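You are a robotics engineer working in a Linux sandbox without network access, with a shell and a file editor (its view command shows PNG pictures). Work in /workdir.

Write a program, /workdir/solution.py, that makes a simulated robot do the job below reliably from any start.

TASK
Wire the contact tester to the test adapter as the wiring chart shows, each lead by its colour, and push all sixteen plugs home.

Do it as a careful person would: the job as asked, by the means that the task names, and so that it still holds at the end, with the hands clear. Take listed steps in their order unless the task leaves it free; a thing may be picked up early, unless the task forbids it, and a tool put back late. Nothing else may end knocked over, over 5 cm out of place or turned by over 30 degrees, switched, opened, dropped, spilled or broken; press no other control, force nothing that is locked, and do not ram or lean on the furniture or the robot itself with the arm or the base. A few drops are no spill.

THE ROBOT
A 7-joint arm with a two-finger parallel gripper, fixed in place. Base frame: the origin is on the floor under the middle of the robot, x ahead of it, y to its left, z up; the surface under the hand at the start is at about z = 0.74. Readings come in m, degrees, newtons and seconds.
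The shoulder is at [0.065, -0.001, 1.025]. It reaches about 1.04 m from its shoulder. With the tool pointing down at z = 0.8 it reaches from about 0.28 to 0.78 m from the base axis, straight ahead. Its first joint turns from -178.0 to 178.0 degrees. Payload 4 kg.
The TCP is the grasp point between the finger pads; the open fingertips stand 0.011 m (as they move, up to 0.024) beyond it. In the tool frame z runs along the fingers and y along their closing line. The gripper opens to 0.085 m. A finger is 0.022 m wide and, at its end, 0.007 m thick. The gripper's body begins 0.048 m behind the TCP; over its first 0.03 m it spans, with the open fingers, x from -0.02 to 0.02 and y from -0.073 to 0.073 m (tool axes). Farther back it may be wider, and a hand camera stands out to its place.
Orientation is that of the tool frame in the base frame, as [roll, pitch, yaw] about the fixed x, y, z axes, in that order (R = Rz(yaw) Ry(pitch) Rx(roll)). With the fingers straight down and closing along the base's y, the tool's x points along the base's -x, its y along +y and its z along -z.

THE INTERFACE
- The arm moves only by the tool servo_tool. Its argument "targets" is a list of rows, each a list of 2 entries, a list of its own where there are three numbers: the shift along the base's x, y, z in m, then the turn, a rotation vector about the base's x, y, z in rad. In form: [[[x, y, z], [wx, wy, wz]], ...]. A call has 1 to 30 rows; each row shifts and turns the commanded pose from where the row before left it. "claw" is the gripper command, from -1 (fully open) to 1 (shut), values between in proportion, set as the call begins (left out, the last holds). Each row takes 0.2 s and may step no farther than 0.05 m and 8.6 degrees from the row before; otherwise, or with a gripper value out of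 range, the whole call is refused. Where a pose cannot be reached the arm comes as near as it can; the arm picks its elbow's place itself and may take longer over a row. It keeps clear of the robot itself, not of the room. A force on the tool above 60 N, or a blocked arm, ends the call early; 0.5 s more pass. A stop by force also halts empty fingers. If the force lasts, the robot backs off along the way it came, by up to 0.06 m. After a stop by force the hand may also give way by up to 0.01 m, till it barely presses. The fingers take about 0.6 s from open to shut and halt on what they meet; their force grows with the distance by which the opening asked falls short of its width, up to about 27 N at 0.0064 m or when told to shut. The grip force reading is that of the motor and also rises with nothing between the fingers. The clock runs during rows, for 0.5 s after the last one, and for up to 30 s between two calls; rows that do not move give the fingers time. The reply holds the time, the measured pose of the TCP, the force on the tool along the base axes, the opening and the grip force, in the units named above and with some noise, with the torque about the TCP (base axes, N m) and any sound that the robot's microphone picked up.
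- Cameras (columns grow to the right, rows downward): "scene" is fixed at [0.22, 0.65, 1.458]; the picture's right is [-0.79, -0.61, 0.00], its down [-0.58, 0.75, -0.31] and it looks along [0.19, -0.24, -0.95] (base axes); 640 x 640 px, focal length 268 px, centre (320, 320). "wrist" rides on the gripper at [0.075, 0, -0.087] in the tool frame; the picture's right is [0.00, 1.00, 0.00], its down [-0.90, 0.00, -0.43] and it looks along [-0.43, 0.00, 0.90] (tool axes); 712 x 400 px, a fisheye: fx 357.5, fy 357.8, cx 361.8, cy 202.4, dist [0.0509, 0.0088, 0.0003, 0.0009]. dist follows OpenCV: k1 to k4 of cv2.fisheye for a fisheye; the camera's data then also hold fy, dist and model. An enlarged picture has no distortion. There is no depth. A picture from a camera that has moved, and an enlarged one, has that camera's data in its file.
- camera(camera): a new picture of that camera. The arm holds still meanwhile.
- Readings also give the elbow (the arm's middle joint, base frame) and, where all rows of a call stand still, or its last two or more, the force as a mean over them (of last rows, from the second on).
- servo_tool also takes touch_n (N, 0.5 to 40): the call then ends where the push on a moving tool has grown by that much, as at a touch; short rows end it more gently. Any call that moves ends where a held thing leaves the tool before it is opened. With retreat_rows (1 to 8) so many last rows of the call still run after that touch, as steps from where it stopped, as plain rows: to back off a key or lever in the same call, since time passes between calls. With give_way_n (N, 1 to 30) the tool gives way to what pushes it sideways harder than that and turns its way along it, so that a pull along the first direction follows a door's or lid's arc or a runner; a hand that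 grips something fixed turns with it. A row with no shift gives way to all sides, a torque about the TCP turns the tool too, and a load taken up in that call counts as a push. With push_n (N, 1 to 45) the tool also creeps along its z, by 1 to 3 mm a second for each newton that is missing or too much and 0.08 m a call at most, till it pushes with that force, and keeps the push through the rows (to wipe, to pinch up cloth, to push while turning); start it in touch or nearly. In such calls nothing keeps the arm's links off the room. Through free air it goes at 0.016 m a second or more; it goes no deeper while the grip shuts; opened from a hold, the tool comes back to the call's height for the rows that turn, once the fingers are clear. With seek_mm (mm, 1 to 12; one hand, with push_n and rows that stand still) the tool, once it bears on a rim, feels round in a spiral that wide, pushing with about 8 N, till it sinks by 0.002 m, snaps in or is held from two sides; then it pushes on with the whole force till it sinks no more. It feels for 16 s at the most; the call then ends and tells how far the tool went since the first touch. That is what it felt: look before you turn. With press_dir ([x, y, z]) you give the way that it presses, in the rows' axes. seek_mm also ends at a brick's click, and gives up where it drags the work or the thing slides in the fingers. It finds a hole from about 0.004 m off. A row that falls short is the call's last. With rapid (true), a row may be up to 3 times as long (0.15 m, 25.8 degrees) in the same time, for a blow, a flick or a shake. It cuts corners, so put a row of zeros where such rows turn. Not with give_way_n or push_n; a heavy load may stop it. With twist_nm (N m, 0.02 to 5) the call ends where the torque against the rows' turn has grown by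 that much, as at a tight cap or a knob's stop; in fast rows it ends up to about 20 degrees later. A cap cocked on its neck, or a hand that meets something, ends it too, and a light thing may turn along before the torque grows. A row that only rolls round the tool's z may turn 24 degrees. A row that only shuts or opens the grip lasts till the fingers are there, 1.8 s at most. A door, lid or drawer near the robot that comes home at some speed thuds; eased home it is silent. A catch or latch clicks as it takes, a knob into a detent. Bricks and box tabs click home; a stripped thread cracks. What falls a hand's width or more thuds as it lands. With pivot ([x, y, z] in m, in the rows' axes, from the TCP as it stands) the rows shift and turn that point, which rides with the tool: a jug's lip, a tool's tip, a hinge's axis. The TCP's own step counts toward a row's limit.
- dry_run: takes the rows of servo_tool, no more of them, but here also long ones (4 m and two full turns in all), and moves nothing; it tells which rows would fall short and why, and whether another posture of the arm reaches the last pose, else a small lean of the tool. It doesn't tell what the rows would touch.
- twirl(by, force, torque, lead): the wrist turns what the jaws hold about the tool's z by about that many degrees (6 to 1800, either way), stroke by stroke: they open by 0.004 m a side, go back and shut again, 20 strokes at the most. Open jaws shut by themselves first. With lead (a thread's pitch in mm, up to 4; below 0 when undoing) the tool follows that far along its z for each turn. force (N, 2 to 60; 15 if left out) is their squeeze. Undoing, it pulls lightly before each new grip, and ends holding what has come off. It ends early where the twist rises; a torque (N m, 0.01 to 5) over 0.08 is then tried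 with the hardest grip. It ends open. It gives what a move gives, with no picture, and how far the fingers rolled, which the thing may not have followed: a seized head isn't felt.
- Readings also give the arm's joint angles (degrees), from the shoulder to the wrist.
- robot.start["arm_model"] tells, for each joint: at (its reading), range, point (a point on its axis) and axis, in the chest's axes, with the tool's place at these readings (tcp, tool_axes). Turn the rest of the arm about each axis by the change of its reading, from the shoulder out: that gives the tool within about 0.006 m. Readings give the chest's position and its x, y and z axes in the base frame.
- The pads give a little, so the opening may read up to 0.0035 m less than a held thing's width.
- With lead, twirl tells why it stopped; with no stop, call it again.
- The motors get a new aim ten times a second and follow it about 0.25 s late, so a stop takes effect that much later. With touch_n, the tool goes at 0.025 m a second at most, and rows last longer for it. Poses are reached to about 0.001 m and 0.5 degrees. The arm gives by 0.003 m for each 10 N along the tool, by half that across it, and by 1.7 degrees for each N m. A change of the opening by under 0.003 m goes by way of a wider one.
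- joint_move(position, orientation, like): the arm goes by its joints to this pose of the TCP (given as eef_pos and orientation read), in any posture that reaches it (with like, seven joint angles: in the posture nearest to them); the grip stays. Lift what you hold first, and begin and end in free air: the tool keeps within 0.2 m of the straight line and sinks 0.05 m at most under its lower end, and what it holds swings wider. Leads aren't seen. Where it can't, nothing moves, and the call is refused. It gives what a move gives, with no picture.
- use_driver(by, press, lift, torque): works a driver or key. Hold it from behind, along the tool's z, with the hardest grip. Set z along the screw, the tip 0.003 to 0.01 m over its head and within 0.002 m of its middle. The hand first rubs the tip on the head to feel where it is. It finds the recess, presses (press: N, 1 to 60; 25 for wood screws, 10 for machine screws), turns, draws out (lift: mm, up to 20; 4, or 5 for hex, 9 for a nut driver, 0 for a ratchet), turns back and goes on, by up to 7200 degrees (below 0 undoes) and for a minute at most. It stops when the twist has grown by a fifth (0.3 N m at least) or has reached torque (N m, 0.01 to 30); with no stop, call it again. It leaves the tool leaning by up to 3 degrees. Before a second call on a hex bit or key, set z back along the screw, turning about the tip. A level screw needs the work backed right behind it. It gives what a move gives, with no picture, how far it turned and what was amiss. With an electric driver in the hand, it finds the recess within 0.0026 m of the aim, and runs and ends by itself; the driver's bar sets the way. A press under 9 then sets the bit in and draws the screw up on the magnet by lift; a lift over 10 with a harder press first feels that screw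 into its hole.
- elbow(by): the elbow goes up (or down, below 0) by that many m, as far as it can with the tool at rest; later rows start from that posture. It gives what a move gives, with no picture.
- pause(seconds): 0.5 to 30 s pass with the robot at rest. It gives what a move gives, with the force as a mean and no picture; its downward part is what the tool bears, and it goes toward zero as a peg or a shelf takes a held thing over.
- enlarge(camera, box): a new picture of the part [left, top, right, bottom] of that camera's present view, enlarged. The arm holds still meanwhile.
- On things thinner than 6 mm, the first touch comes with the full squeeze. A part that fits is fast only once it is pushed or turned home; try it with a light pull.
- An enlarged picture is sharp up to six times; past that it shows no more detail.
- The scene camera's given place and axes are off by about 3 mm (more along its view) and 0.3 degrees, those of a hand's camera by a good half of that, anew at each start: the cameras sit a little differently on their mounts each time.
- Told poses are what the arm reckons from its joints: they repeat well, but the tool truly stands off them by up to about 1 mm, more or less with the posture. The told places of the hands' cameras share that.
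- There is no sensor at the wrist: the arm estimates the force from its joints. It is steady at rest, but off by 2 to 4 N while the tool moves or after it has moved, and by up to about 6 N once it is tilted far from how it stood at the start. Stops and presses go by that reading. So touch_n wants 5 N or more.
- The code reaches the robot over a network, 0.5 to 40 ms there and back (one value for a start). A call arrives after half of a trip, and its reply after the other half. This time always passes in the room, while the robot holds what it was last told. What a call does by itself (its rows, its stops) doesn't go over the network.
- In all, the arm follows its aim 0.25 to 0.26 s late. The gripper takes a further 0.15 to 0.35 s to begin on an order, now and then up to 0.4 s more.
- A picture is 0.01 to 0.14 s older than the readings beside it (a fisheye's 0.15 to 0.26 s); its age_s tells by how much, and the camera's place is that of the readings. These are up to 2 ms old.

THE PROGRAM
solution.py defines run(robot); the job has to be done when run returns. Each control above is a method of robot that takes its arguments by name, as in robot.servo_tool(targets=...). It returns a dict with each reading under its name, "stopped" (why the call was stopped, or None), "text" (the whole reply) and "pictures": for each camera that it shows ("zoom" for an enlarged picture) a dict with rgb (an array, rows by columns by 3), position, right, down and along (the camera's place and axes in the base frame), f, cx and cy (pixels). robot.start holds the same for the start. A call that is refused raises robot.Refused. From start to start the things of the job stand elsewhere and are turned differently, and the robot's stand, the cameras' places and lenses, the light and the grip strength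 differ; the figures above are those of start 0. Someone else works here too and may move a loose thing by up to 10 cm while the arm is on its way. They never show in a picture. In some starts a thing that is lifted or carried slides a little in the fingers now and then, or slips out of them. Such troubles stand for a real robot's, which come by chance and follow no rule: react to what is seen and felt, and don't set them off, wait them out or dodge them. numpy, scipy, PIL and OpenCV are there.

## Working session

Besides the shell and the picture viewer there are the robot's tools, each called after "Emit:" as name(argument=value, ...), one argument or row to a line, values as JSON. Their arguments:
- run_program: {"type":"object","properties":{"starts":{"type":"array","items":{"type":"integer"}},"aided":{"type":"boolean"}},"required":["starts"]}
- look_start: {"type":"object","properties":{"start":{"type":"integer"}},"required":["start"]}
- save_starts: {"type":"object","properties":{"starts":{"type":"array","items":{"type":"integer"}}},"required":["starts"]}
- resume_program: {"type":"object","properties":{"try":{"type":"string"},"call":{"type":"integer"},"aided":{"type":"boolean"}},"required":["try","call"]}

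Start 0 reads:
time_s: 0.0
eef_pos: [0.2338, 0.3959, 1.0858]
orientation: [-180.0, 0.0, -180.0]
contact_force: [0.0, 0.0, 0.0]
moment: [0.0, 0.0, 0.0]
gripper_width: 0.0853
finger_force: 0.0
joint angles: [75.0, 16.4, 12.5, 79.8, -3.5, 84.1, 117.3]
elbow: [0.0961, 0.1151, 1.4279]
chest position: [-0.0001, -0.0001, 1.0249]
chest axes: [[1.0, 0.0002, 0.0], [-0.0002, 1.0, 0.0], [0.0, 0.0, 1.0]]
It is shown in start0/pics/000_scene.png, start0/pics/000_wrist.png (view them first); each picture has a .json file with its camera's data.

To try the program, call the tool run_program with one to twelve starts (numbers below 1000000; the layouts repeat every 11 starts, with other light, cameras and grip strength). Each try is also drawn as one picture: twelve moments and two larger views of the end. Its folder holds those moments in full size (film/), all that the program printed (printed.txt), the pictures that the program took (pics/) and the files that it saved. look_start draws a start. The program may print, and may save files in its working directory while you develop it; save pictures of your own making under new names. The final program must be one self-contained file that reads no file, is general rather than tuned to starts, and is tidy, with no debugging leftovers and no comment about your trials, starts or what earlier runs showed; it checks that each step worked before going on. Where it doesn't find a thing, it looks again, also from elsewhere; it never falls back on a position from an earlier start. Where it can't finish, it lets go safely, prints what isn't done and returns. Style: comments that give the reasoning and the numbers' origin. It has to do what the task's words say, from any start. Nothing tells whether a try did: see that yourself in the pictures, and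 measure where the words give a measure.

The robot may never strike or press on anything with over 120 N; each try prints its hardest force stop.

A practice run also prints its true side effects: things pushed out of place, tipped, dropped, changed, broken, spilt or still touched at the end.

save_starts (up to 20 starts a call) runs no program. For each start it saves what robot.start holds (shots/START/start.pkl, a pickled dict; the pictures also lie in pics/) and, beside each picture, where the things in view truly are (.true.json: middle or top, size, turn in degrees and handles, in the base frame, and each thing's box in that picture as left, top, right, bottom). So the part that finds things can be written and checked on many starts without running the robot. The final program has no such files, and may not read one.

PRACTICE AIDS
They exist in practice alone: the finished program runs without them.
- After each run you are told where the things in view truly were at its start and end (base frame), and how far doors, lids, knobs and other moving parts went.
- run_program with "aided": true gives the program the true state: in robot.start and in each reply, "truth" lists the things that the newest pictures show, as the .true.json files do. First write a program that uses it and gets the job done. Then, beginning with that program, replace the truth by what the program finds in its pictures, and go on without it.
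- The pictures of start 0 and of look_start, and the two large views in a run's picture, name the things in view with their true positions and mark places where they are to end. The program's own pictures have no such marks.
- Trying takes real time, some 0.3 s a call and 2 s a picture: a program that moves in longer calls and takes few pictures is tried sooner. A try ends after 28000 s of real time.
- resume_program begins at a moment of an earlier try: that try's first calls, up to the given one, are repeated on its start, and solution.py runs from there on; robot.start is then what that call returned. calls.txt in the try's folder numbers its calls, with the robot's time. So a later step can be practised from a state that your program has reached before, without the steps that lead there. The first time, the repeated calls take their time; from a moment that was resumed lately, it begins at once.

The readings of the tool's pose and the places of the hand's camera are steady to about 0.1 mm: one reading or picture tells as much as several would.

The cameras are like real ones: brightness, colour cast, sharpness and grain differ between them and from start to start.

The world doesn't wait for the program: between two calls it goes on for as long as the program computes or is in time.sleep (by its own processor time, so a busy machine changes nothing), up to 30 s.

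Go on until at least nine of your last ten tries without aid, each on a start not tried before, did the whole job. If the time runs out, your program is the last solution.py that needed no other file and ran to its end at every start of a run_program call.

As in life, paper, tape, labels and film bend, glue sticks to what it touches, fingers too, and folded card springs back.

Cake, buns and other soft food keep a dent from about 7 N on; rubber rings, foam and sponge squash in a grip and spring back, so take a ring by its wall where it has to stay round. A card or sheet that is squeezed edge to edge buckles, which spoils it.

```bash
cd /workdir; ls -laR . | head -50; cat start0/pics/*.json; nproc; free -g; python3 -V; pip list 2>/dev/null
```

```text
.:
total 16
drwxr-xr-x  4 agent agent 4096 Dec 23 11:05 .
drwxr-xr-x 22 root  root  4096 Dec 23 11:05 ..
drwxr-xr-x  2 agent agent 4096 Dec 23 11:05 pics
drwxr-xr-x  3 agent agent 4096 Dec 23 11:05 start0

./pics:
total 8
drwxr-xr-x 2 agent agent 4096 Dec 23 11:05 .
drwxr-xr-x 4 agent agent 4096 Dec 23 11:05 ..

./start0:
total 12
drwxr-xr-x 3 agent agent 4096 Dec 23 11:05 .
drwxr-xr-x 4 agent agent 4096 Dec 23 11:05 ..
drwxr-xr-x 2 agent agent 4096 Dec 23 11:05 pics

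./start0/pics:
total 896
drwxr-xr-x 2 agent agent   4096 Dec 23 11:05 .
drwxr-xr-x 3 agent agent   4096 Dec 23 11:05 ..
-rw-r--r-- 1 agent agent    188 Jan  1  1970 000_scene.json
-rw-r--r-- 1 agent agent 498376 Jan  1  1970 000_scene.png
-rw-r--r-- 1 agent agent    268 Jan  1  1970 000_wrist.json
-rw-r--r-- 1 agent agent 400612 Jan  1  1970 000_wrist.png
{"position": [0.22, 0.65, 1.458], "right": [-0.7901, -0.613, 0.0], "down": [-0.5828, 0.7511, -0.31], "along": [0.19, -0.2449, -0.9507], "f": 268.5, "cx": 320.0, "cy": 320.0, "age_s": 0.11}{"position": [0.16, 0.395, 1.1728], "right": [0.0004, 1.0, -0.0011], "down": [0.9029, 0.0001, 0.4298], "along": [0.4298, -0.0011, -0.9029], "f": 357.5, "cx": 361.8, "cy": 202.4, "fy": 357.8, "dist": [0.0509, 0.0088, 0.0003, 0.0009], "model": "fisheye", "age_s": 0.234}2
               total        used        free      shared  buff/cache   available
Mem:               3           0           3           0           0           3
Swap:              0           0           0
Python 3.13.15
```

View /workdir/start0/pics/000_scene.png

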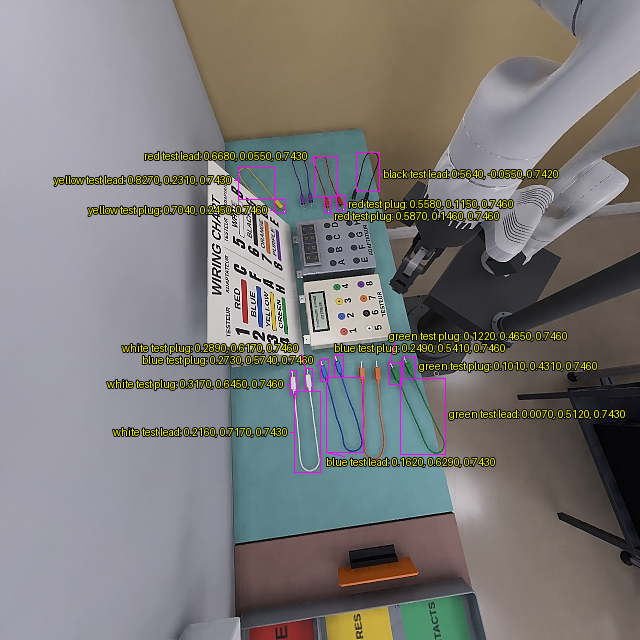

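View /workdir/start0/pics/000_wrist.png

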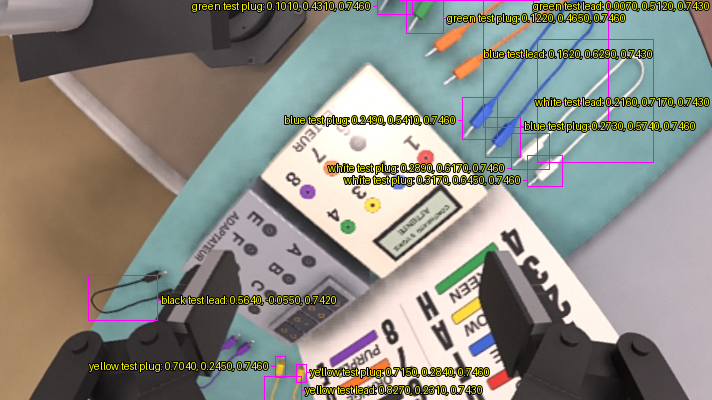

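Emit:
save_starts(
  starts=[0,1,2,3,4,5,6,7,8,9,10,11,12,13,14,15,16,17,18,19],
)

```text
shots/0: start.pkl, pics/000_scene.true.json, pics/000_wrist.true.json
shots/1: start.pkl, pics/000_scene.true.json, pics/000_wrist.true.json
shots/2: start.pkl, pics/000_scene.true.json, pics/000_wrist.true.json
shots/3: start.pkl, pics/000_scene.true.json, pics/000_wrist.true.json
shots/4: start.pkl, pics/000_scene.true.json, pics/000_wrist.true.json
shots/5: start.pkl, pics/000_scene.true.json, pics/000_wrist.true.json
shots/6: start.pkl, pics/000_scene.true.json, pics/000_wrist.true.json
shots/7: start.pkl, pics/000_scene.true.json, pics/000_wrist.true.json
shots/8: start.pkl, pics/000_scene.true.json, pics/000_wrist.true.json
shots/9: start.pkl, pics/000_scene.true.json, pics/000_wrist.true.json
shots/10: start.pkl, pics/000_scene.true.json, pics/000_wrist.true.json
shots/11: start.pkl, pics/000_scene.true.json, pics/000_wrist.true.json
shots/12: start.pkl, pics/000_scene.true.json, pics/000_wrist.true.json
shots/13: start.pkl, pics/000_scene.true.json, pics/000_wrist.true.json
shots/14: start.pkl, pics/000_scene.true.json, pics/000_wrist.true.json
shots/15: start.pkl, pics/000_scene.true.json, pics/000_wrist.true.json
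shots/16: start.pkl, pics/000_scene.true.json, pics/000_wrist.true.json
shots/17: start.pkl, pics/000_scene.true.json, pics/000_wrist.true.json
shots/18: start.pkl, pics/000_scene.true.json, pics/000_wrist.true.json
shots/19: start.pkl, pics/000_scene.true.json, pics/000_wrist.true.json
```

```bash
cd /workdir; ls -R shots | head -30; cat shots/0/pics/*.true.json; python3 -c "
import numpy, scipy, cv2, PIL; print(numpy.__version__, scipy.__version__, cv2.__version__, PIL.__version__)
import pickle
d=pickle.load(open('shots/0/start.pkl','rb'))
for k,v in d.items():
    if k!='pictures': print(k,v)
"
```

```text
shots:
0
1
10
11
12
13
14
15
16
17
18
19
2
3
4
5
6
7
8
9

shots/0:
pics
start.pkl

shots/0/pics:
000_scene.json
000_scene.png
000_scene.true.json
{"time_s": 0.0, "things": [{"name": "red test lead", "centre": [0.668, 0.055, 0.743], "corners": [[0.719, -0.01, 0.742], [0.74, 0.012, 0.742], [0.608, 0.127, 0.746], [0.581, 0.1, 0.746]], "top_z": 0.747, "box": [314, 156, 337, 196]}, {"name": "red test plug", "centre": [0.558, 0.115, 0.746], "size": [0.013, 0.013, 0.06], "yaw": 151.0, "tilt": 90, "foot_top_z": [0.74, 0.753], "box": [336, 195, 344, 210]}, {"name": "red test plug", "centre": [0.587, 0.146, 0.746], "size": [0.013, 0.013, 0.06], "yaw": 147.0, "tilt": 90, "foot_top_z": [0.74, 0.753], "box": [324, 196, 330, 212]}, {"name": "blue test lead", "centre": [0.162, 0.629, 0.743], "corners": [[0.227, 0.558, 0.746], [0.25, 0.59, 0.746], [0.108, 0.689, 0.742], [0.09, 0.66, 0.742]], "top_z": 0.747, "box": [326, 377, 363, 452]}, {"name": "blue test plug", "centre": [0.249, 0.541, 0.746], "size": [0.013, 0.013, 0.06], "yaw": 146.0, "tilt": 90, "foot_top_z": [0.74, 0.753], "box": [334, 355, 343, 377]}, {"name": "blue test plug", "centre": [0.273, 0.574, 0.746], "size": [0.013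, 0.013, 0.06], "yaw": 144.0, "tilt": 90, "foot_top_z": [0.74, 0.753], "box": [320, 359, 328, 381]}, {"name": "yellow test lead", "centre": [0.827, 0.231, 0.743], "corners": [[0.902, 0.193, 0.742], [0.907, 0.222, 0.742], [0.742, 0.276, 0.746], [0.731, 0.238, 0.746]], "top_z": 0.747, "box": [238, 167, 274, 199]}, {"name": "yellow test plug", "centre": [0.704, 0.245, 0.746], "size": [0.013, 0.013, 0.06], "yaw": 176.0, "tilt": 90, "foot_top_z": [0.74, 0.753], "box": [274, 199, 285, 212]}, {"name": "yellow test plug", "centre": [0.715, 0.284, 0.746], "size": [0.013, 0.013, 0.06], "yaw": 162.0, "tilt": 90, "foot_top_z": [0.74, 0.753]}, {"name": "green test lead", "centre": [0.007, 0.512, 0.743], "corners": [[0.077, 0.446, 0.746], [0.098, 0.48, 0.746], [-0.054, 0.568, 0.742], [-0.07, 0.541, 0.742]], "top_z": 0.747, "box": [400, 378, 445, 454]}, {"name": "green test plug", "centre": [0.101, 0.431, 0.746], "size": [0.013, 0.013, 0.06], "yaw": 174.0, "tilt": 90, "foot_top_z": [0.74, 0.753], "box": [403, 356, 415, 378]}, {"name": "green test plug", "centre": [0.122, 0.465, 0.746], "size": [0.013, 0.013, 0.06], "yaw": 156.0, "tilt": 90, "foot_top_z": [0.74, 0.753], "box": [389, 362, 401, 384]}, {"name": "white test lead", "centre": [0.216, 0.717, 0.743], "corners": [[0.269, 0.636, 0.746], [0.297, 0.665, 0.746], [0.168, 0.785, 0.742], [0.147, 0.763, 0.742]], "top_z": 0.747, "box": [294, 391, 320, 472]}, {"name": "white test plug", "centre": [0.289, 0.617, 0.746], "size": [0.013, 0.013, 0.06], "yaw": 142.0, "tilt": 90, "foot_top_z": [0.74, 0.753], "box": [305, 368, 312, 391]}, {"name": "white test plug", "centre": [0.317, 0.645, 0.746], "size": [0.013, 0.013, 0.06], "yaw": 132.0, "tilt": 90, "foot_top_z": [0.74, 0.753], "box": [290, 370, 296, 394]}, {"name": "black test lead", "centre":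 [0.564, -0.055, 0.742], "corners": [[0.607, -0.12, 0.742], [0.548, 0.04, 0.746], [0.511, 0.025, 0.746], [0.578, -0.131, 0.74]], "top_z": 0.747, "box": [356, 152, 379, 191]}]}{"time_s": 0.0, "things": [{"name": "red test lead", "centre": [0.668, 0.055, 0.743], "corners": [[0.719, -0.01, 0.742], [0.74, 0.012, 0.742], [0.608, 0.127, 0.746], [0.581, 0.1, 0.746]], "top_z": 0.747}, {"name": "red test plug", "centre": [0.558, 0.115, 0.746], "size": [0.013, 0.013, 0.06], "yaw": 151.0, "tilt": 90, "foot_top_z": [0.74, 0.753]}, {"name": "red test plug", "centre": [0.587, 0.146, 0.746], "size": [0.013, 0.013, 0.06], "yaw": 147.0, "tilt": 90, "foot_top_z": [0.74, 0.753]}, {"name": "blue test lead", "centre": [0.162, 0.629, 0.743], "corners": [[0.227, 0.558, 0.746], [0.25, 0.59, 0.746], [0.108, 0.689, 0.742], [0.09, 0.66, 0.742]], "top_z": 0.747, "box": [483, -14, 608, 127]}, {"name": "blue test plug", "centre": [0.249, 0.541, 0.746], "size": [0.013, 0.013, 0.06], "yaw": 146.0, "tilt": 90, "foot_top_z": [0.74, 0.753], "box": [462, 97, 497, 139]}, {"name": "blue test plug", "centre": [0.273, 0.574, 0.746], "size": [0.013, 0.013, 0.06], "yaw": 144.0, "tilt": 90, "foot_top_z": [0.74, 0.753], "box": [485, 117, 520, 157]}, {"name": "yellow test lead", "centre": [0.827, 0.231, 0.743], "corners": [[0.902, 0.193, 0.742], [0.907, 0.222, 0.742], [0.742, 0.276, 0.746], [0.731, 0.238, 0.746]], "top_z": 0.747, "box": [264, 376, 301, 422]}, {"name": "yellow test plug", "centre": [0.704, 0.245, 0.746], "size": [0.013, 0.013, 0.06], "yaw": 176.0, "tilt": 90, "foot_top_z": [0.74, 0.753], "box": [275, 356, 285, 377]}, {"name": "yellow test plug", "centre": [0.715, 0.284, 0.746], "size": [0.013, 0.013, 0.06], "yaw": 162.0, "tilt": 90, "foot_top_z": [0.74, 0.753], "box": [296, 364, 306, 382]}, {"name":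 "green test lead", "centre": [0.007, 0.512, 0.743], "corners": [[0.077, 0.446, 0.746], [0.098, 0.48, 0.746], [-0.054, 0.568, 0.742], [-0.07, 0.541, 0.742]], "top_z": 0.747, "box": [399, -152, 539, 0]}, {"name": "green test plug", "centre": [0.101, 0.431, 0.746], "size": [0.013, 0.013, 0.06], "yaw": 174.0, "tilt": 90, "foot_top_z": [0.74, 0.753], "box": [377, -34, 412, 14]}, {"name": "green test plug", "centre": [0.122, 0.465, 0.746], "size": [0.013, 0.013, 0.06], "yaw": 156.0, "tilt": 90, "foot_top_z": [0.74, 0.753], "box": [406, -15, 443, 33]}, {"name": "white test lead", "centre": [0.216, 0.717, 0.743], "corners": [[0.269, 0.636, 0.746], [0.297, 0.665, 0.746], [0.168, 0.785, 0.742], [0.147, 0.763, 0.742]], "top_z": 0.747, "box": [537, 39, 653, 162]}, {"name": "white test plug", "centre": [0.289, 0.617, 0.746], "size": [0.013, 0.013, 0.06], "yaw": 142.0, "tilt": 90, "foot_top_z": [0.74, 0.753], "box": [511, 133, 549, 169]}, {"name": "white test plug", "centre": [0.317, 0.645, 0.746], "size": [0.013, 0.013, 0.06], "yaw": 132.0, "tilt": 90, "foot_top_z": [0.74, 0.753], "box": [527, 155, 562, 186]}, {"name": "black test lead", "centre": [0.564, -0.055, 0.742], "corners": [[0.607, -0.12, 0.742], [0.548, 0.04, 0.746], [0.511, 0.025, 0.746], [0.578, -0.131, 0.74]], "top_z": 0.747, "box": [88, 275, 157, 320]}]}2.3.5 1.16.1 4.12.0 12.3.0
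stopped None
text time_s: 0.0
eef_pos: [0.2338, 0.3959, 1.0858]
orientation: [-180.0, 0.0, -180.0]
contact_force: [0.0, 0.0, 0.0]
moment: [0.0, 0.0, 0.0]
gripper_width: 0.0853
finger_force: 0.0
joint angles: [75.0, 16.4, 12.5, 79.8, -3.5, 84.1, 117.3]
elbow: [0.0961, 0.1151, 1.4279]
chest position: [-0.0001, -0.0001, 1.0249]
chest axes: [[1.0, 0.0002, 0.0], [-0.0002, 1.0, 0.0], [0.0, 0.0, 1.0]]
time_s 0.0
eef_pos [0.2338, 0.3959, 1.0858]
orientation [-180.0, 0.0, -180.0]
contact_force [0.0, 0.0, 0.0]
moment [0.0, 0.0, 0.0]
gripper_width 0.0853
finger_force 0.0
joint angles [75.0, 16.4, 12.5, 79.8, -3.5, 84.1, 117.3]
elbow [0.0961, 0.1151, 1.4279]
chest position [-0.0001, -0.0001, 1.0249]
chest axes [[1.0, 0.0002, 0.0], [-0.0002, 1.0, 0.0], [0.0, 0.0, 1.0]]
arm_model {'at': [75.04, 16.45, 12.47, 79.84, -3.54, 84.09, 117.33], 'range': [[-175.0, 175.0], [-126.0, 126.0], [-175.0, 175.0], [2.0, 145.0], [-175.0, 175.0], [-117.0, 117.0], [-175.0, 175.0]], 'point': [[0.06, 0.0, -0.1284], [0.0652, -0.0014, 0.0], [0.0867, 0.0545, 0.2018], [0.0964, 0.1149, 0.4032], [0.1859, 0.302, 0.3813], [0.2341, 0.3957, 0.3704], [0.2339, 0.3958, 0.203]], 'axis': [[0.0, 0.0, 1.0], [-0.9661, 0.2582, 0.0], [-0.0731, -0.2735, -0.9591], [-0.8898, 0.4523, -0.0612], [-0.4563, -0.8839, 0.1029], [-0.8886, 0.4588, 0.0003], [0.0002, -0.0002, 1.0]], 'slides': [False, False, False, False, False, False, False], 'tcp': [0.2338, 0.3959, 0.0609], 'tool_axes': [[-1.0, -0.0004, 0.0002], [-0.0004, 1.0, 0.0002], [-0.0002, 0.0002, -1.0]]}
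```

```bash
cd /workdir; python3 -c "
import pickle, numpy as np, cv2
from PIL import Image
ims=[];ws=[]
for s in range(20):
    d=pickle.load(open(f'shots/{s}/start.pkl','rb'))
    p=d['pictures']
    print(s,d['eef_pos'],d['orientation'],d['joint angles'],d['chest position'],p['scene']['position'],p['scene']['f'],p['wrist']['f'],p['wrist']['position'])
    ims.append(p['scene']['rgb']); ws.append(p['wrist']['rgb'])
print({k:v for k,v in p['wrist'].items() if k!='rgb'})
Image.fromarray(np.vstack([np.hstack(ims[0:3]),np.hstack(ims[3:6])])).save('pics/m1.png')
Image.fromarray(np.vstack([np.hstack(ims[6:9]),np.hstack(ims[9:12])])).save('pics/m2.png')
Image.fromarray(np.vstack([np.hstack(ws[i:i+3]) for i in (0,3,6,9)])).save('pics/m3.png')
"
```

```text
0 [0.2338, 0.3959, 1.0858] [-180.0, 0.0, -180.0] [75.0, 16.4, 12.5, 79.8, -3.5, 84.1, 117.3] [-0.0001, -0.0001, 1.0249] [0.22  0.65  1.458] 268.5 357.5 [0.16   0.395  1.1728]
1 [0.2497, 0.2817, 1.1058] [-180.0, 0.0, 180.0] [55.4, 3.6, -0.4, 91.7, 0.0, 84.7, 124.2] [-0.0, 0.0, 1.0249] [0.4   0.5   1.458] 225.8 357.5 [0.1728 0.2815 1.1929]
2 [0.5404, 0.0562, 1.0051] [-180.0, 0.0, 180.0] [-24.0, 35.5, -54.1, 79.6, 28.6, 79.2, 149.7] [-0.0, -0.0001, 1.025] [0.22  0.5   1.458] 216.7 357.5 [0.4658 0.0572 1.092 ]
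3 [0.3226, 0.3801, 1.0575] [-180.0, -0.1, 180.0] [55.1, 21.2, -0.1, 78.0, 0.0, 80.9, 124.8] [0.0, -0.0, 1.0247] [0.4   0.5   1.458] 243.0 357.5 [0.2483 0.3791 1.1447]
4 [0.4093, 0.1882, 1.0204] [180.0, 0.0, -180.0] [-0.1, 17.5, -37.4, 94.5, 11.0, 71.8, 140.6] [0.0002, 0.0, 1.0249] [0.4   0.65  1.458] 222.3 357.5 [0.3349 0.1869 1.1078]
5 [0.2037, 0.3159, 1.1034] [-179.9, 0.0, -179.9] [65.1, 4.7, -0.2, 91.0, 0.0, 84.4, 114.7] [0.0001, 0.0, 1.0249] [ 0.22  -0.5    1.298] 254.9 357.5 [0.1299 0.3164 1.1904]
6 [0.3244, 0.327, 1.0181] [179.9, 0.0, 179.9] [50.9, 16.8, 0.2, 91.7, -0.1, 71.3, 129.1] [0.0, 0.0001, 1.0247] [0.22  0.5   1.458] 248.3 357.5 [0.2504 0.3277 1.1051]
7 [0.2176, 0.4264, 1.0195] [-180.0, 0.0, 180.0] [68.8, 21.3, -1.0, 84.9, 0.4, 73.8, 110.1] [-0.0002, -0.0, 1.0247] [0.4   0.5   1.458] 275.4 357.5 [0.1432 0.4251 1.1064]
8 [0.3582, 0.2881, 1.0508] [179.9, -0.1, -179.9] [39.8, 15.2, -5.2, 87.9, 1.3, 77.0, 135.0] [0.0001, 0.0001, 1.0248] [0.4   0.5   1.458] 264.2 357.5 [0.282  0.2883 1.138 ]
9 [0.0555, 0.3721, 1.0752] [-180.0, 0.0, 180.0] [90.2, 8.6, -0.4, 91.7, 0.1, 79.7, 89.4] [-0.0001, -0.0001, 1.0248] [0.4   0.5   1.458] 251.4 357.5 [-0.019   0.371   1.1626]
10 [0.114, 0.3581, 1.1032] [-179.9, 0.1, -180.0] [79.9, 6.8, -1.5, 88.7, 0.3, 84.6, 98.5] [0.0001, -0.0001, 1.0247] [0.05  0.65  1.458] 300.5 357.5 [0.0374 0.3589 1.19  ]
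11 [0.351, 0.2809, 1.0786] [-180.0, 0.0, -180.0] [38.1, 13.1, -7.4, 85.5, 1.7, 81.4, 134.5] [0.0001, 0.0001, 1.0249] [0.22  0.65  1.298] 214.5 357.5 [0.2767 0.2797 1.1656]
12 [0.2596, 0.3461, 1.0352] [-179.9, 0.0, -179.7] [59.5, 13.5, -0.5, 92.9, 0.2, 73.6, 120.3] [0.0, 0.0, 1.0248] [0.4   0.5   1.458] 252.4 357.5 [0.1859 0.3465 1.1223]
13 [0.1648, 0.4293, 1.0346] [180.0, 0.0, -180.0] [76.7, 19.0, 1.0, 85.4, -0.4, 75.6, 104.3] [-0.0, -0.0001, 1.0248] [0.4   0.5   1.458] 257.5 357.5 [0.0909 0.4295 1.1216]
14 [0.4578, 0.0454, 1.0828] [180.0, 0.0, 180.0] [-42.2, 38.4, -91.5, 84.3, 38.6, 95.4, 134.6] [0.0001, -0.0, 1.0247] [0.22   0.5    1.4579] 214.5 357.5 [0.3812 0.0443 1.1697]
15 [0.0607, 0.4561, 1.0152] [179.9, -0.1, 179.9] [88.0, 21.6, -2.4, 85.3, 0.9, 73.0, 89.4] [0.0001, 0.0001, 1.0249] [0.4   0.65  1.458] 249.2 357.5 [-0.0126  0.4551  1.1025]
16 [0.3323, 0.279, 1.0439] [180.0, 0.1, -179.9] [40.3, 12.1, -6.4, 93.3, 1.4, 74.6, 133.1] [0.0003, 0.0001, 1.0248] [ 0.22  -0.5    1.458] 310.4 357.5 [0.2582 0.2772 1.1307]
17 [0.5381, -0.0355, 1.0262] [-180.0, 0.1, -179.8] [17.6, 26.3, 35.0, 80.0, -15.1, 78.4, -162.2] [0.0002, -0.0, 1.0248] [0.05  0.5   1.458] 307.3 357.5 [ 0.4634 -0.0367  1.1134]
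18 [0.1786, 0.4236, 1.0386] [-180.0, 0.0, 180.0] [74.6, 18.7, 0.5, 85.2, -0.2, 76.1, 105.9] [-0.0001, 0.0, 1.0248] [0.4   0.5   1.458] 257.6 357.5 [0.1045 0.4242 1.1255]
19 [0.1663, 0.4384, 1.027] [-179.9, 0.0, 180.0] [76.1, 20.6, -0.1, 84.5, 0.1, 75.0, 103.7] [0.0001, -0.0, 1.0249] [0.22  0.65  1.458] 290.0 357.5 [0.09   0.4382 1.1143]
{'position': array([0.09  , 0.4382, 1.1143]), 'right': array([-3.e-04,  1.e+00, -1.e-03]), 'down': array([9.024e-01, 8.000e-04, 4.310e-01]), 'along': array([ 4.310e-01, -8.000e-04, -9.024e-01]), 'f': 357.5, 'cx': 361.8, 'cy': 202.4, 'fy': 357.8, 'dist': array([0.0509, 0.0088, 0.0003, 0.0009]), 'model': 'fisheye', 'age_s': 0.222}
```

View /workdir/pics/m1.png

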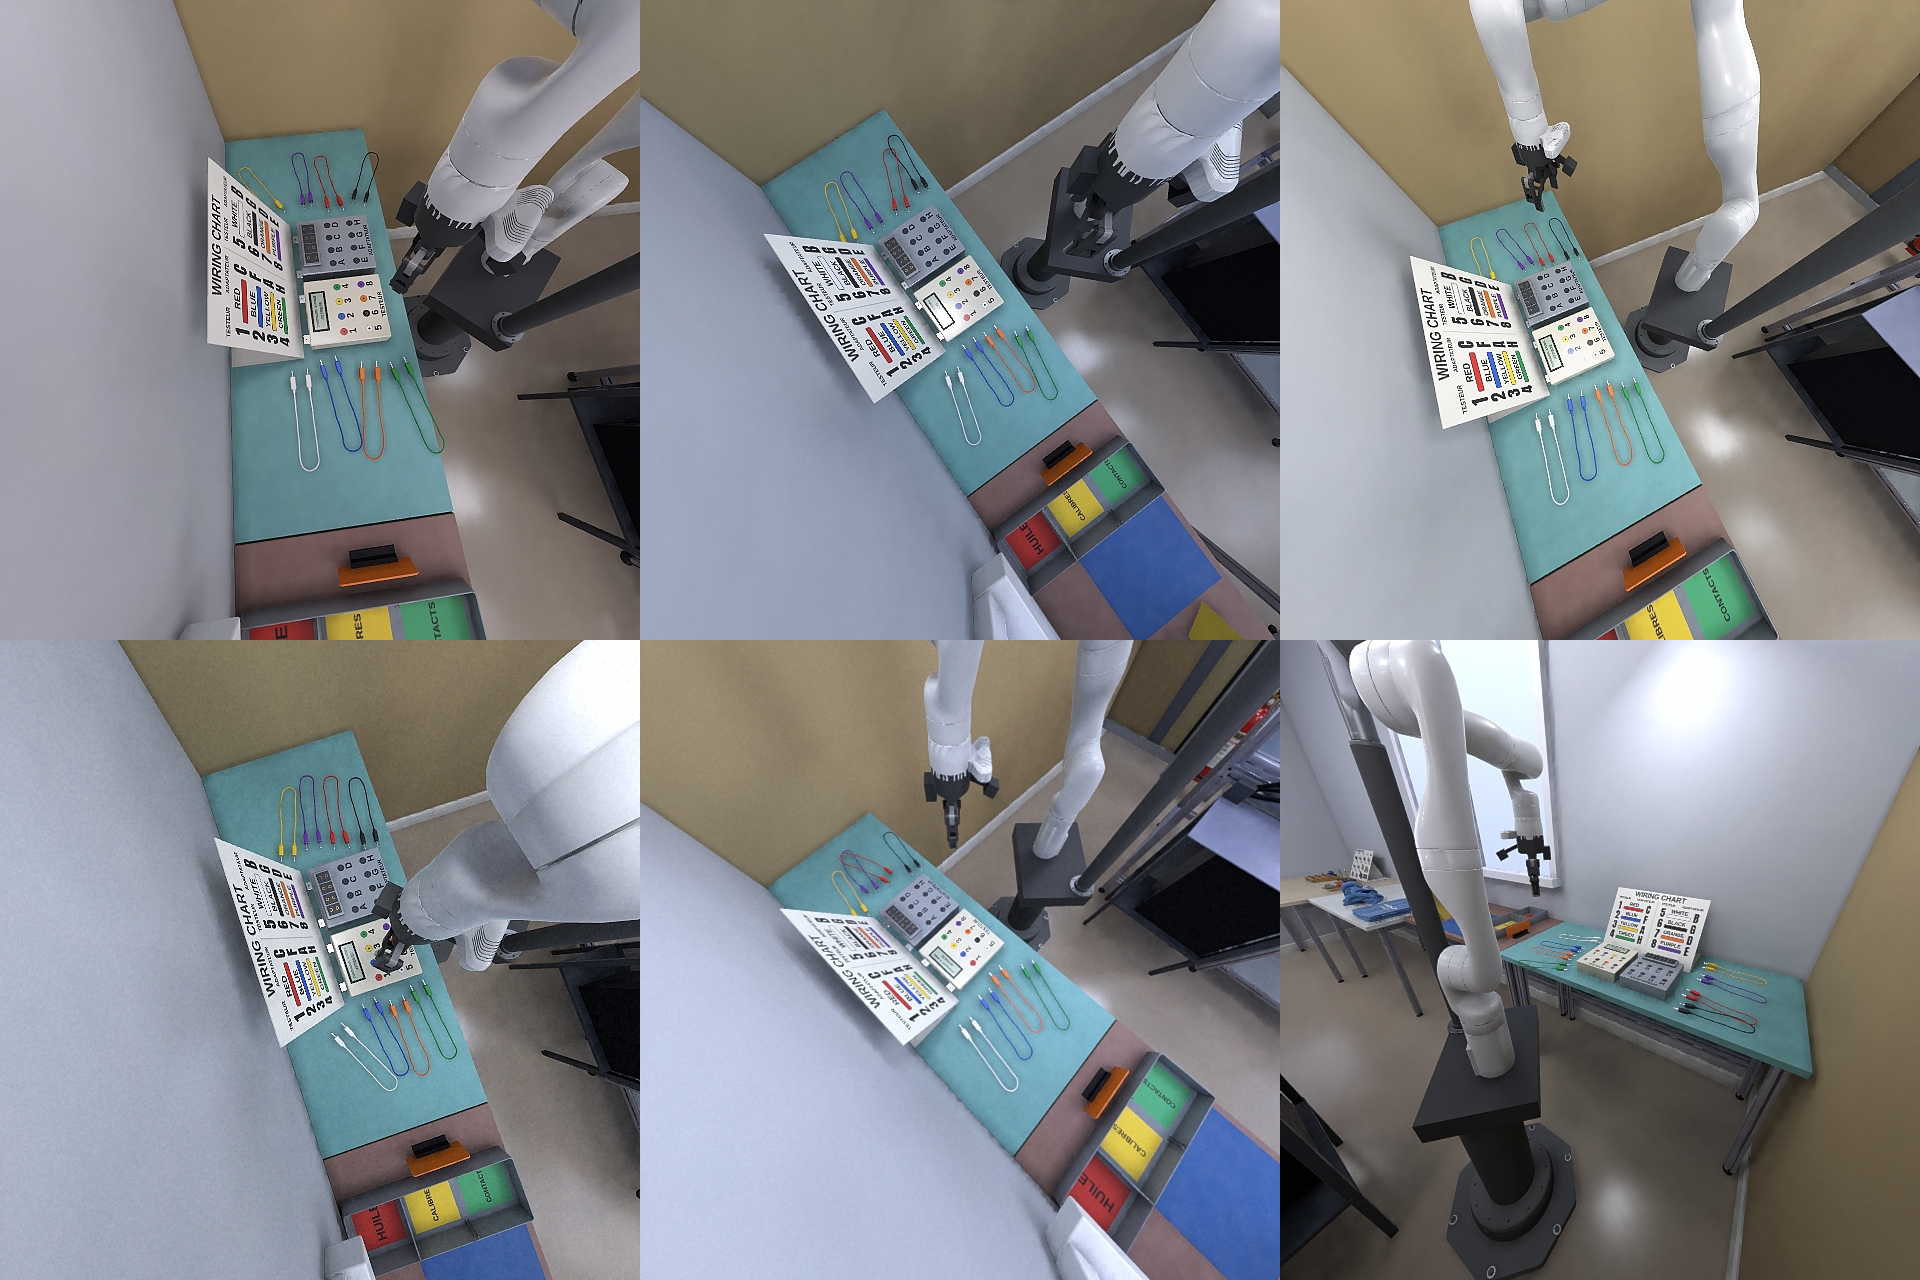

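View /workdir/pics/m2.png

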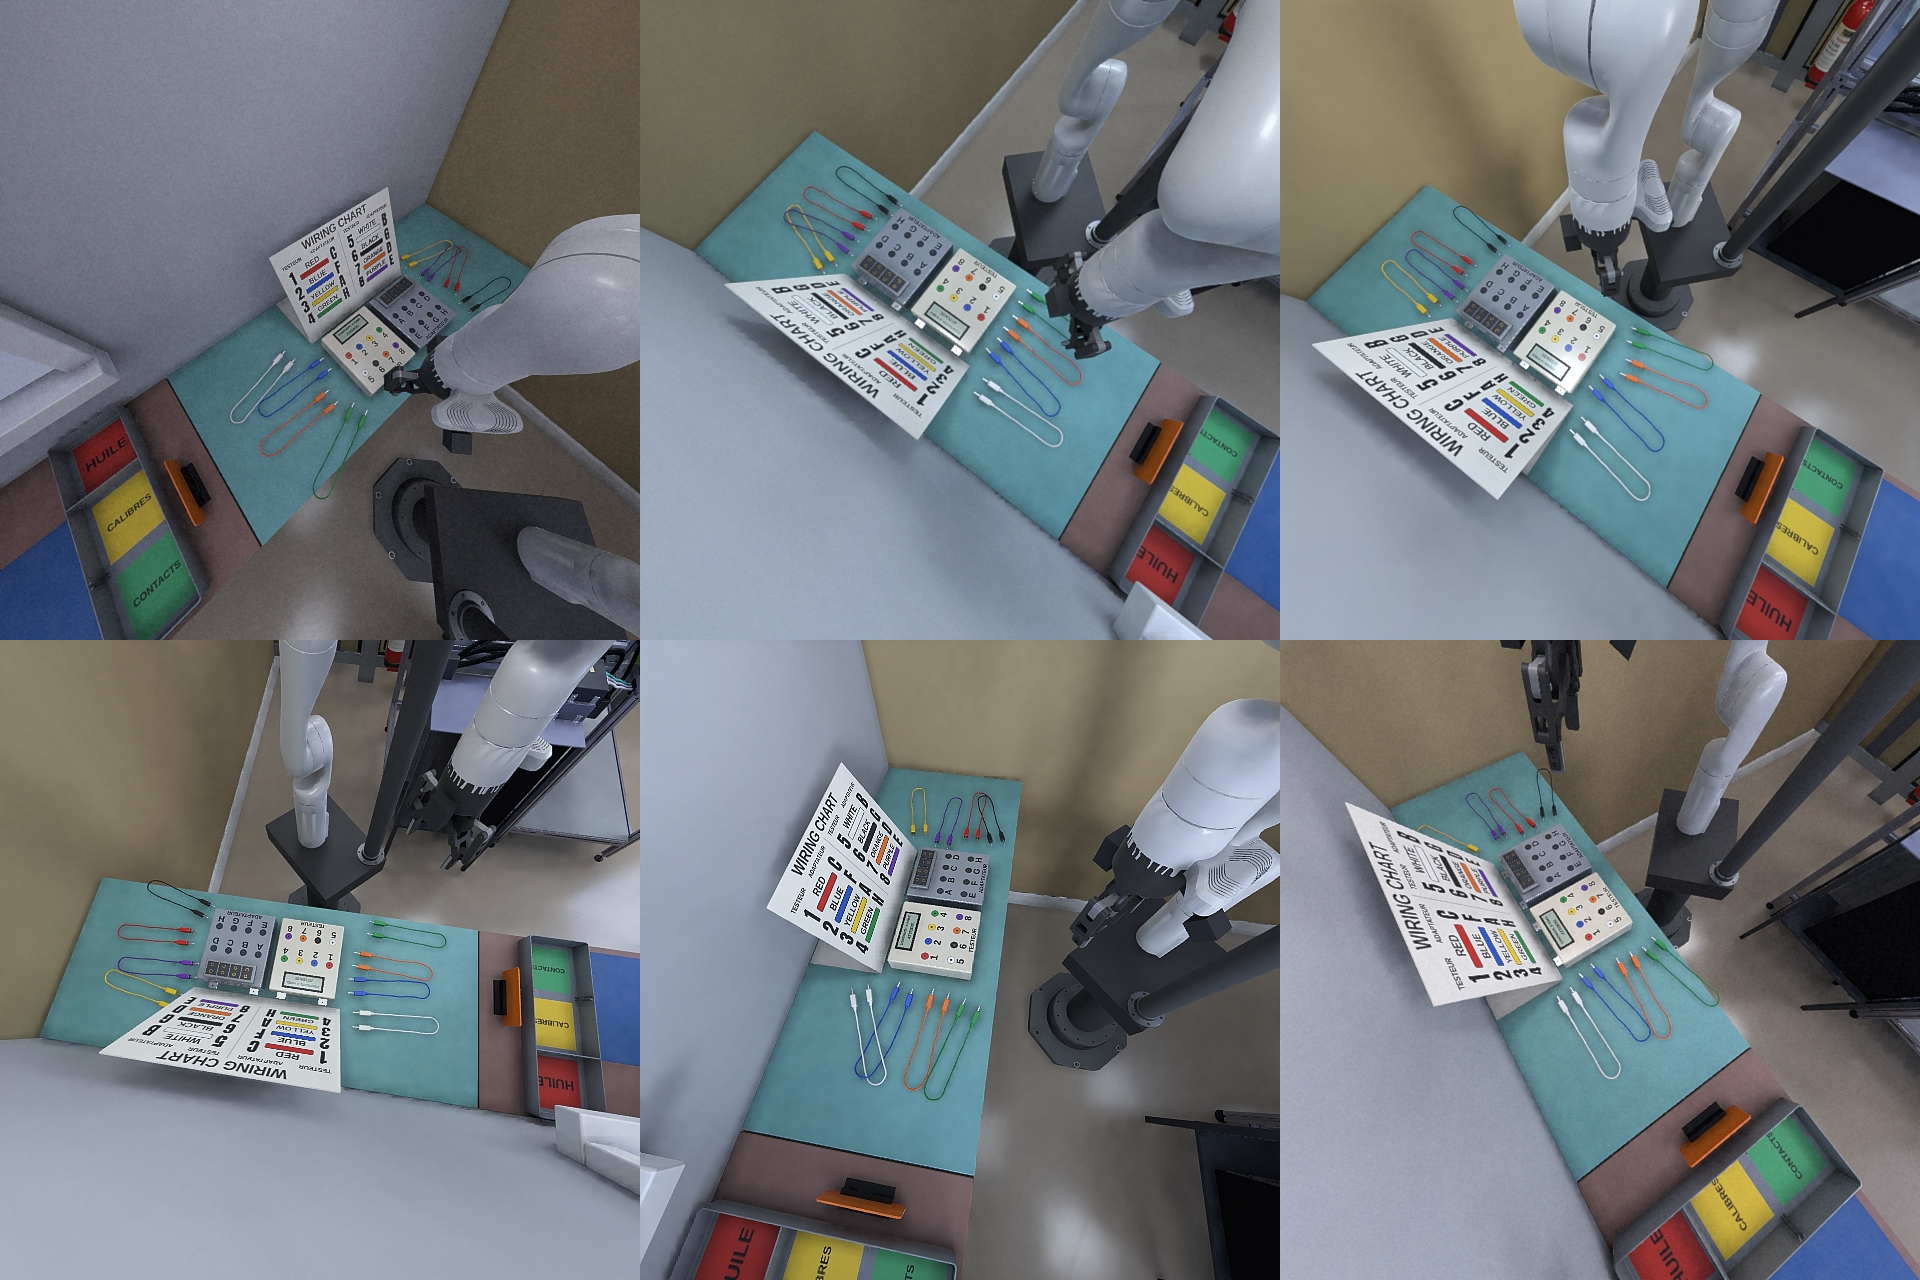

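View /workdir/pics/m3.png

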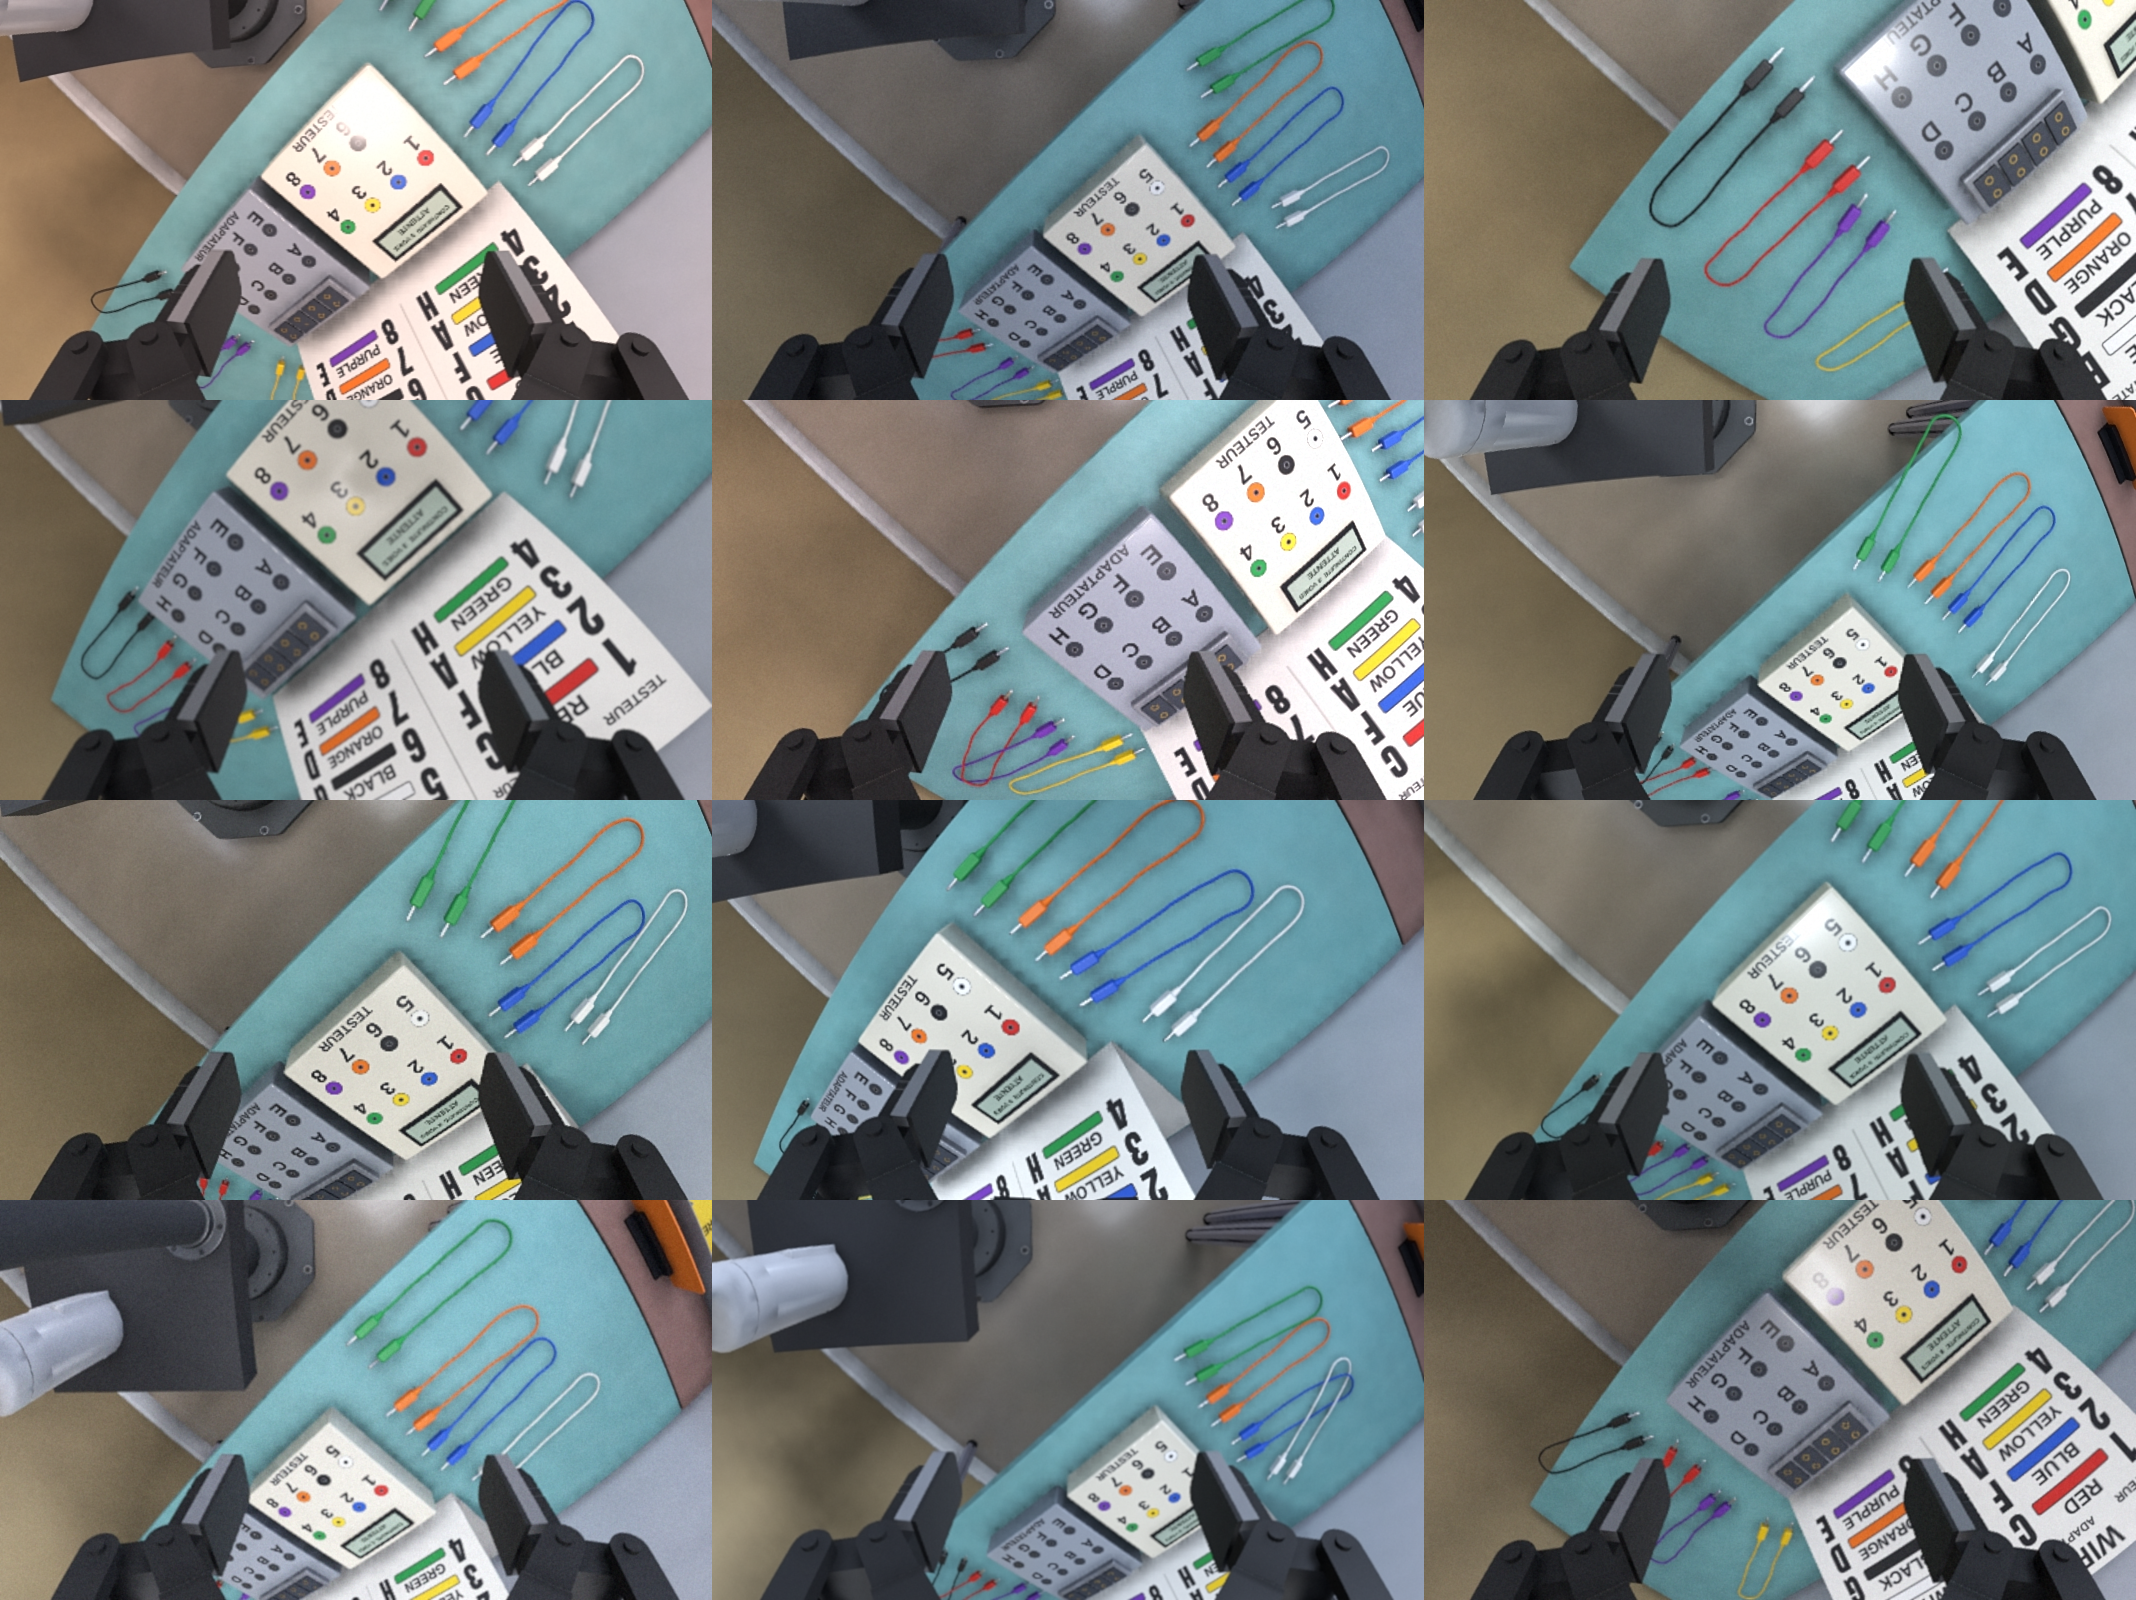

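```bash
cd /workdir; cat > solution.py <<'E'
import numpy as np, pickle
def run(robot):
    print(robot.start.get('truth'))
    r=robot.enlarge(camera='scene',box=[200,150,320,270])
    r=robot.enlarge(camera='scene',box=[290,240,440,390])
    r=robot.enlarge(camera='scene',box=[295,280,402,387])
    r=robot.enlarge(camera='wrist',box=[410,120,530,220])
    print({k:(v if k!='rgb' else v.shape) for k,v in r['pictures']['zoom'].items()})
    r=robot.enlarge(camera='wrist',box=[320,180,490,360])
    print(r['text'])
    print(r.keys())
    r=robot.servo_tool(targets=[[[0.01,0,0],[0,0,0]]],claw=0)
    print(r['text']); print(r.keys(), r['pictures'].keys())
    r=robot.dry_run(targets=[[[0.9,0,0],[0,0,0]]])
    print(r)
    print(dir(robot))
E
```

```text
(no output)
```

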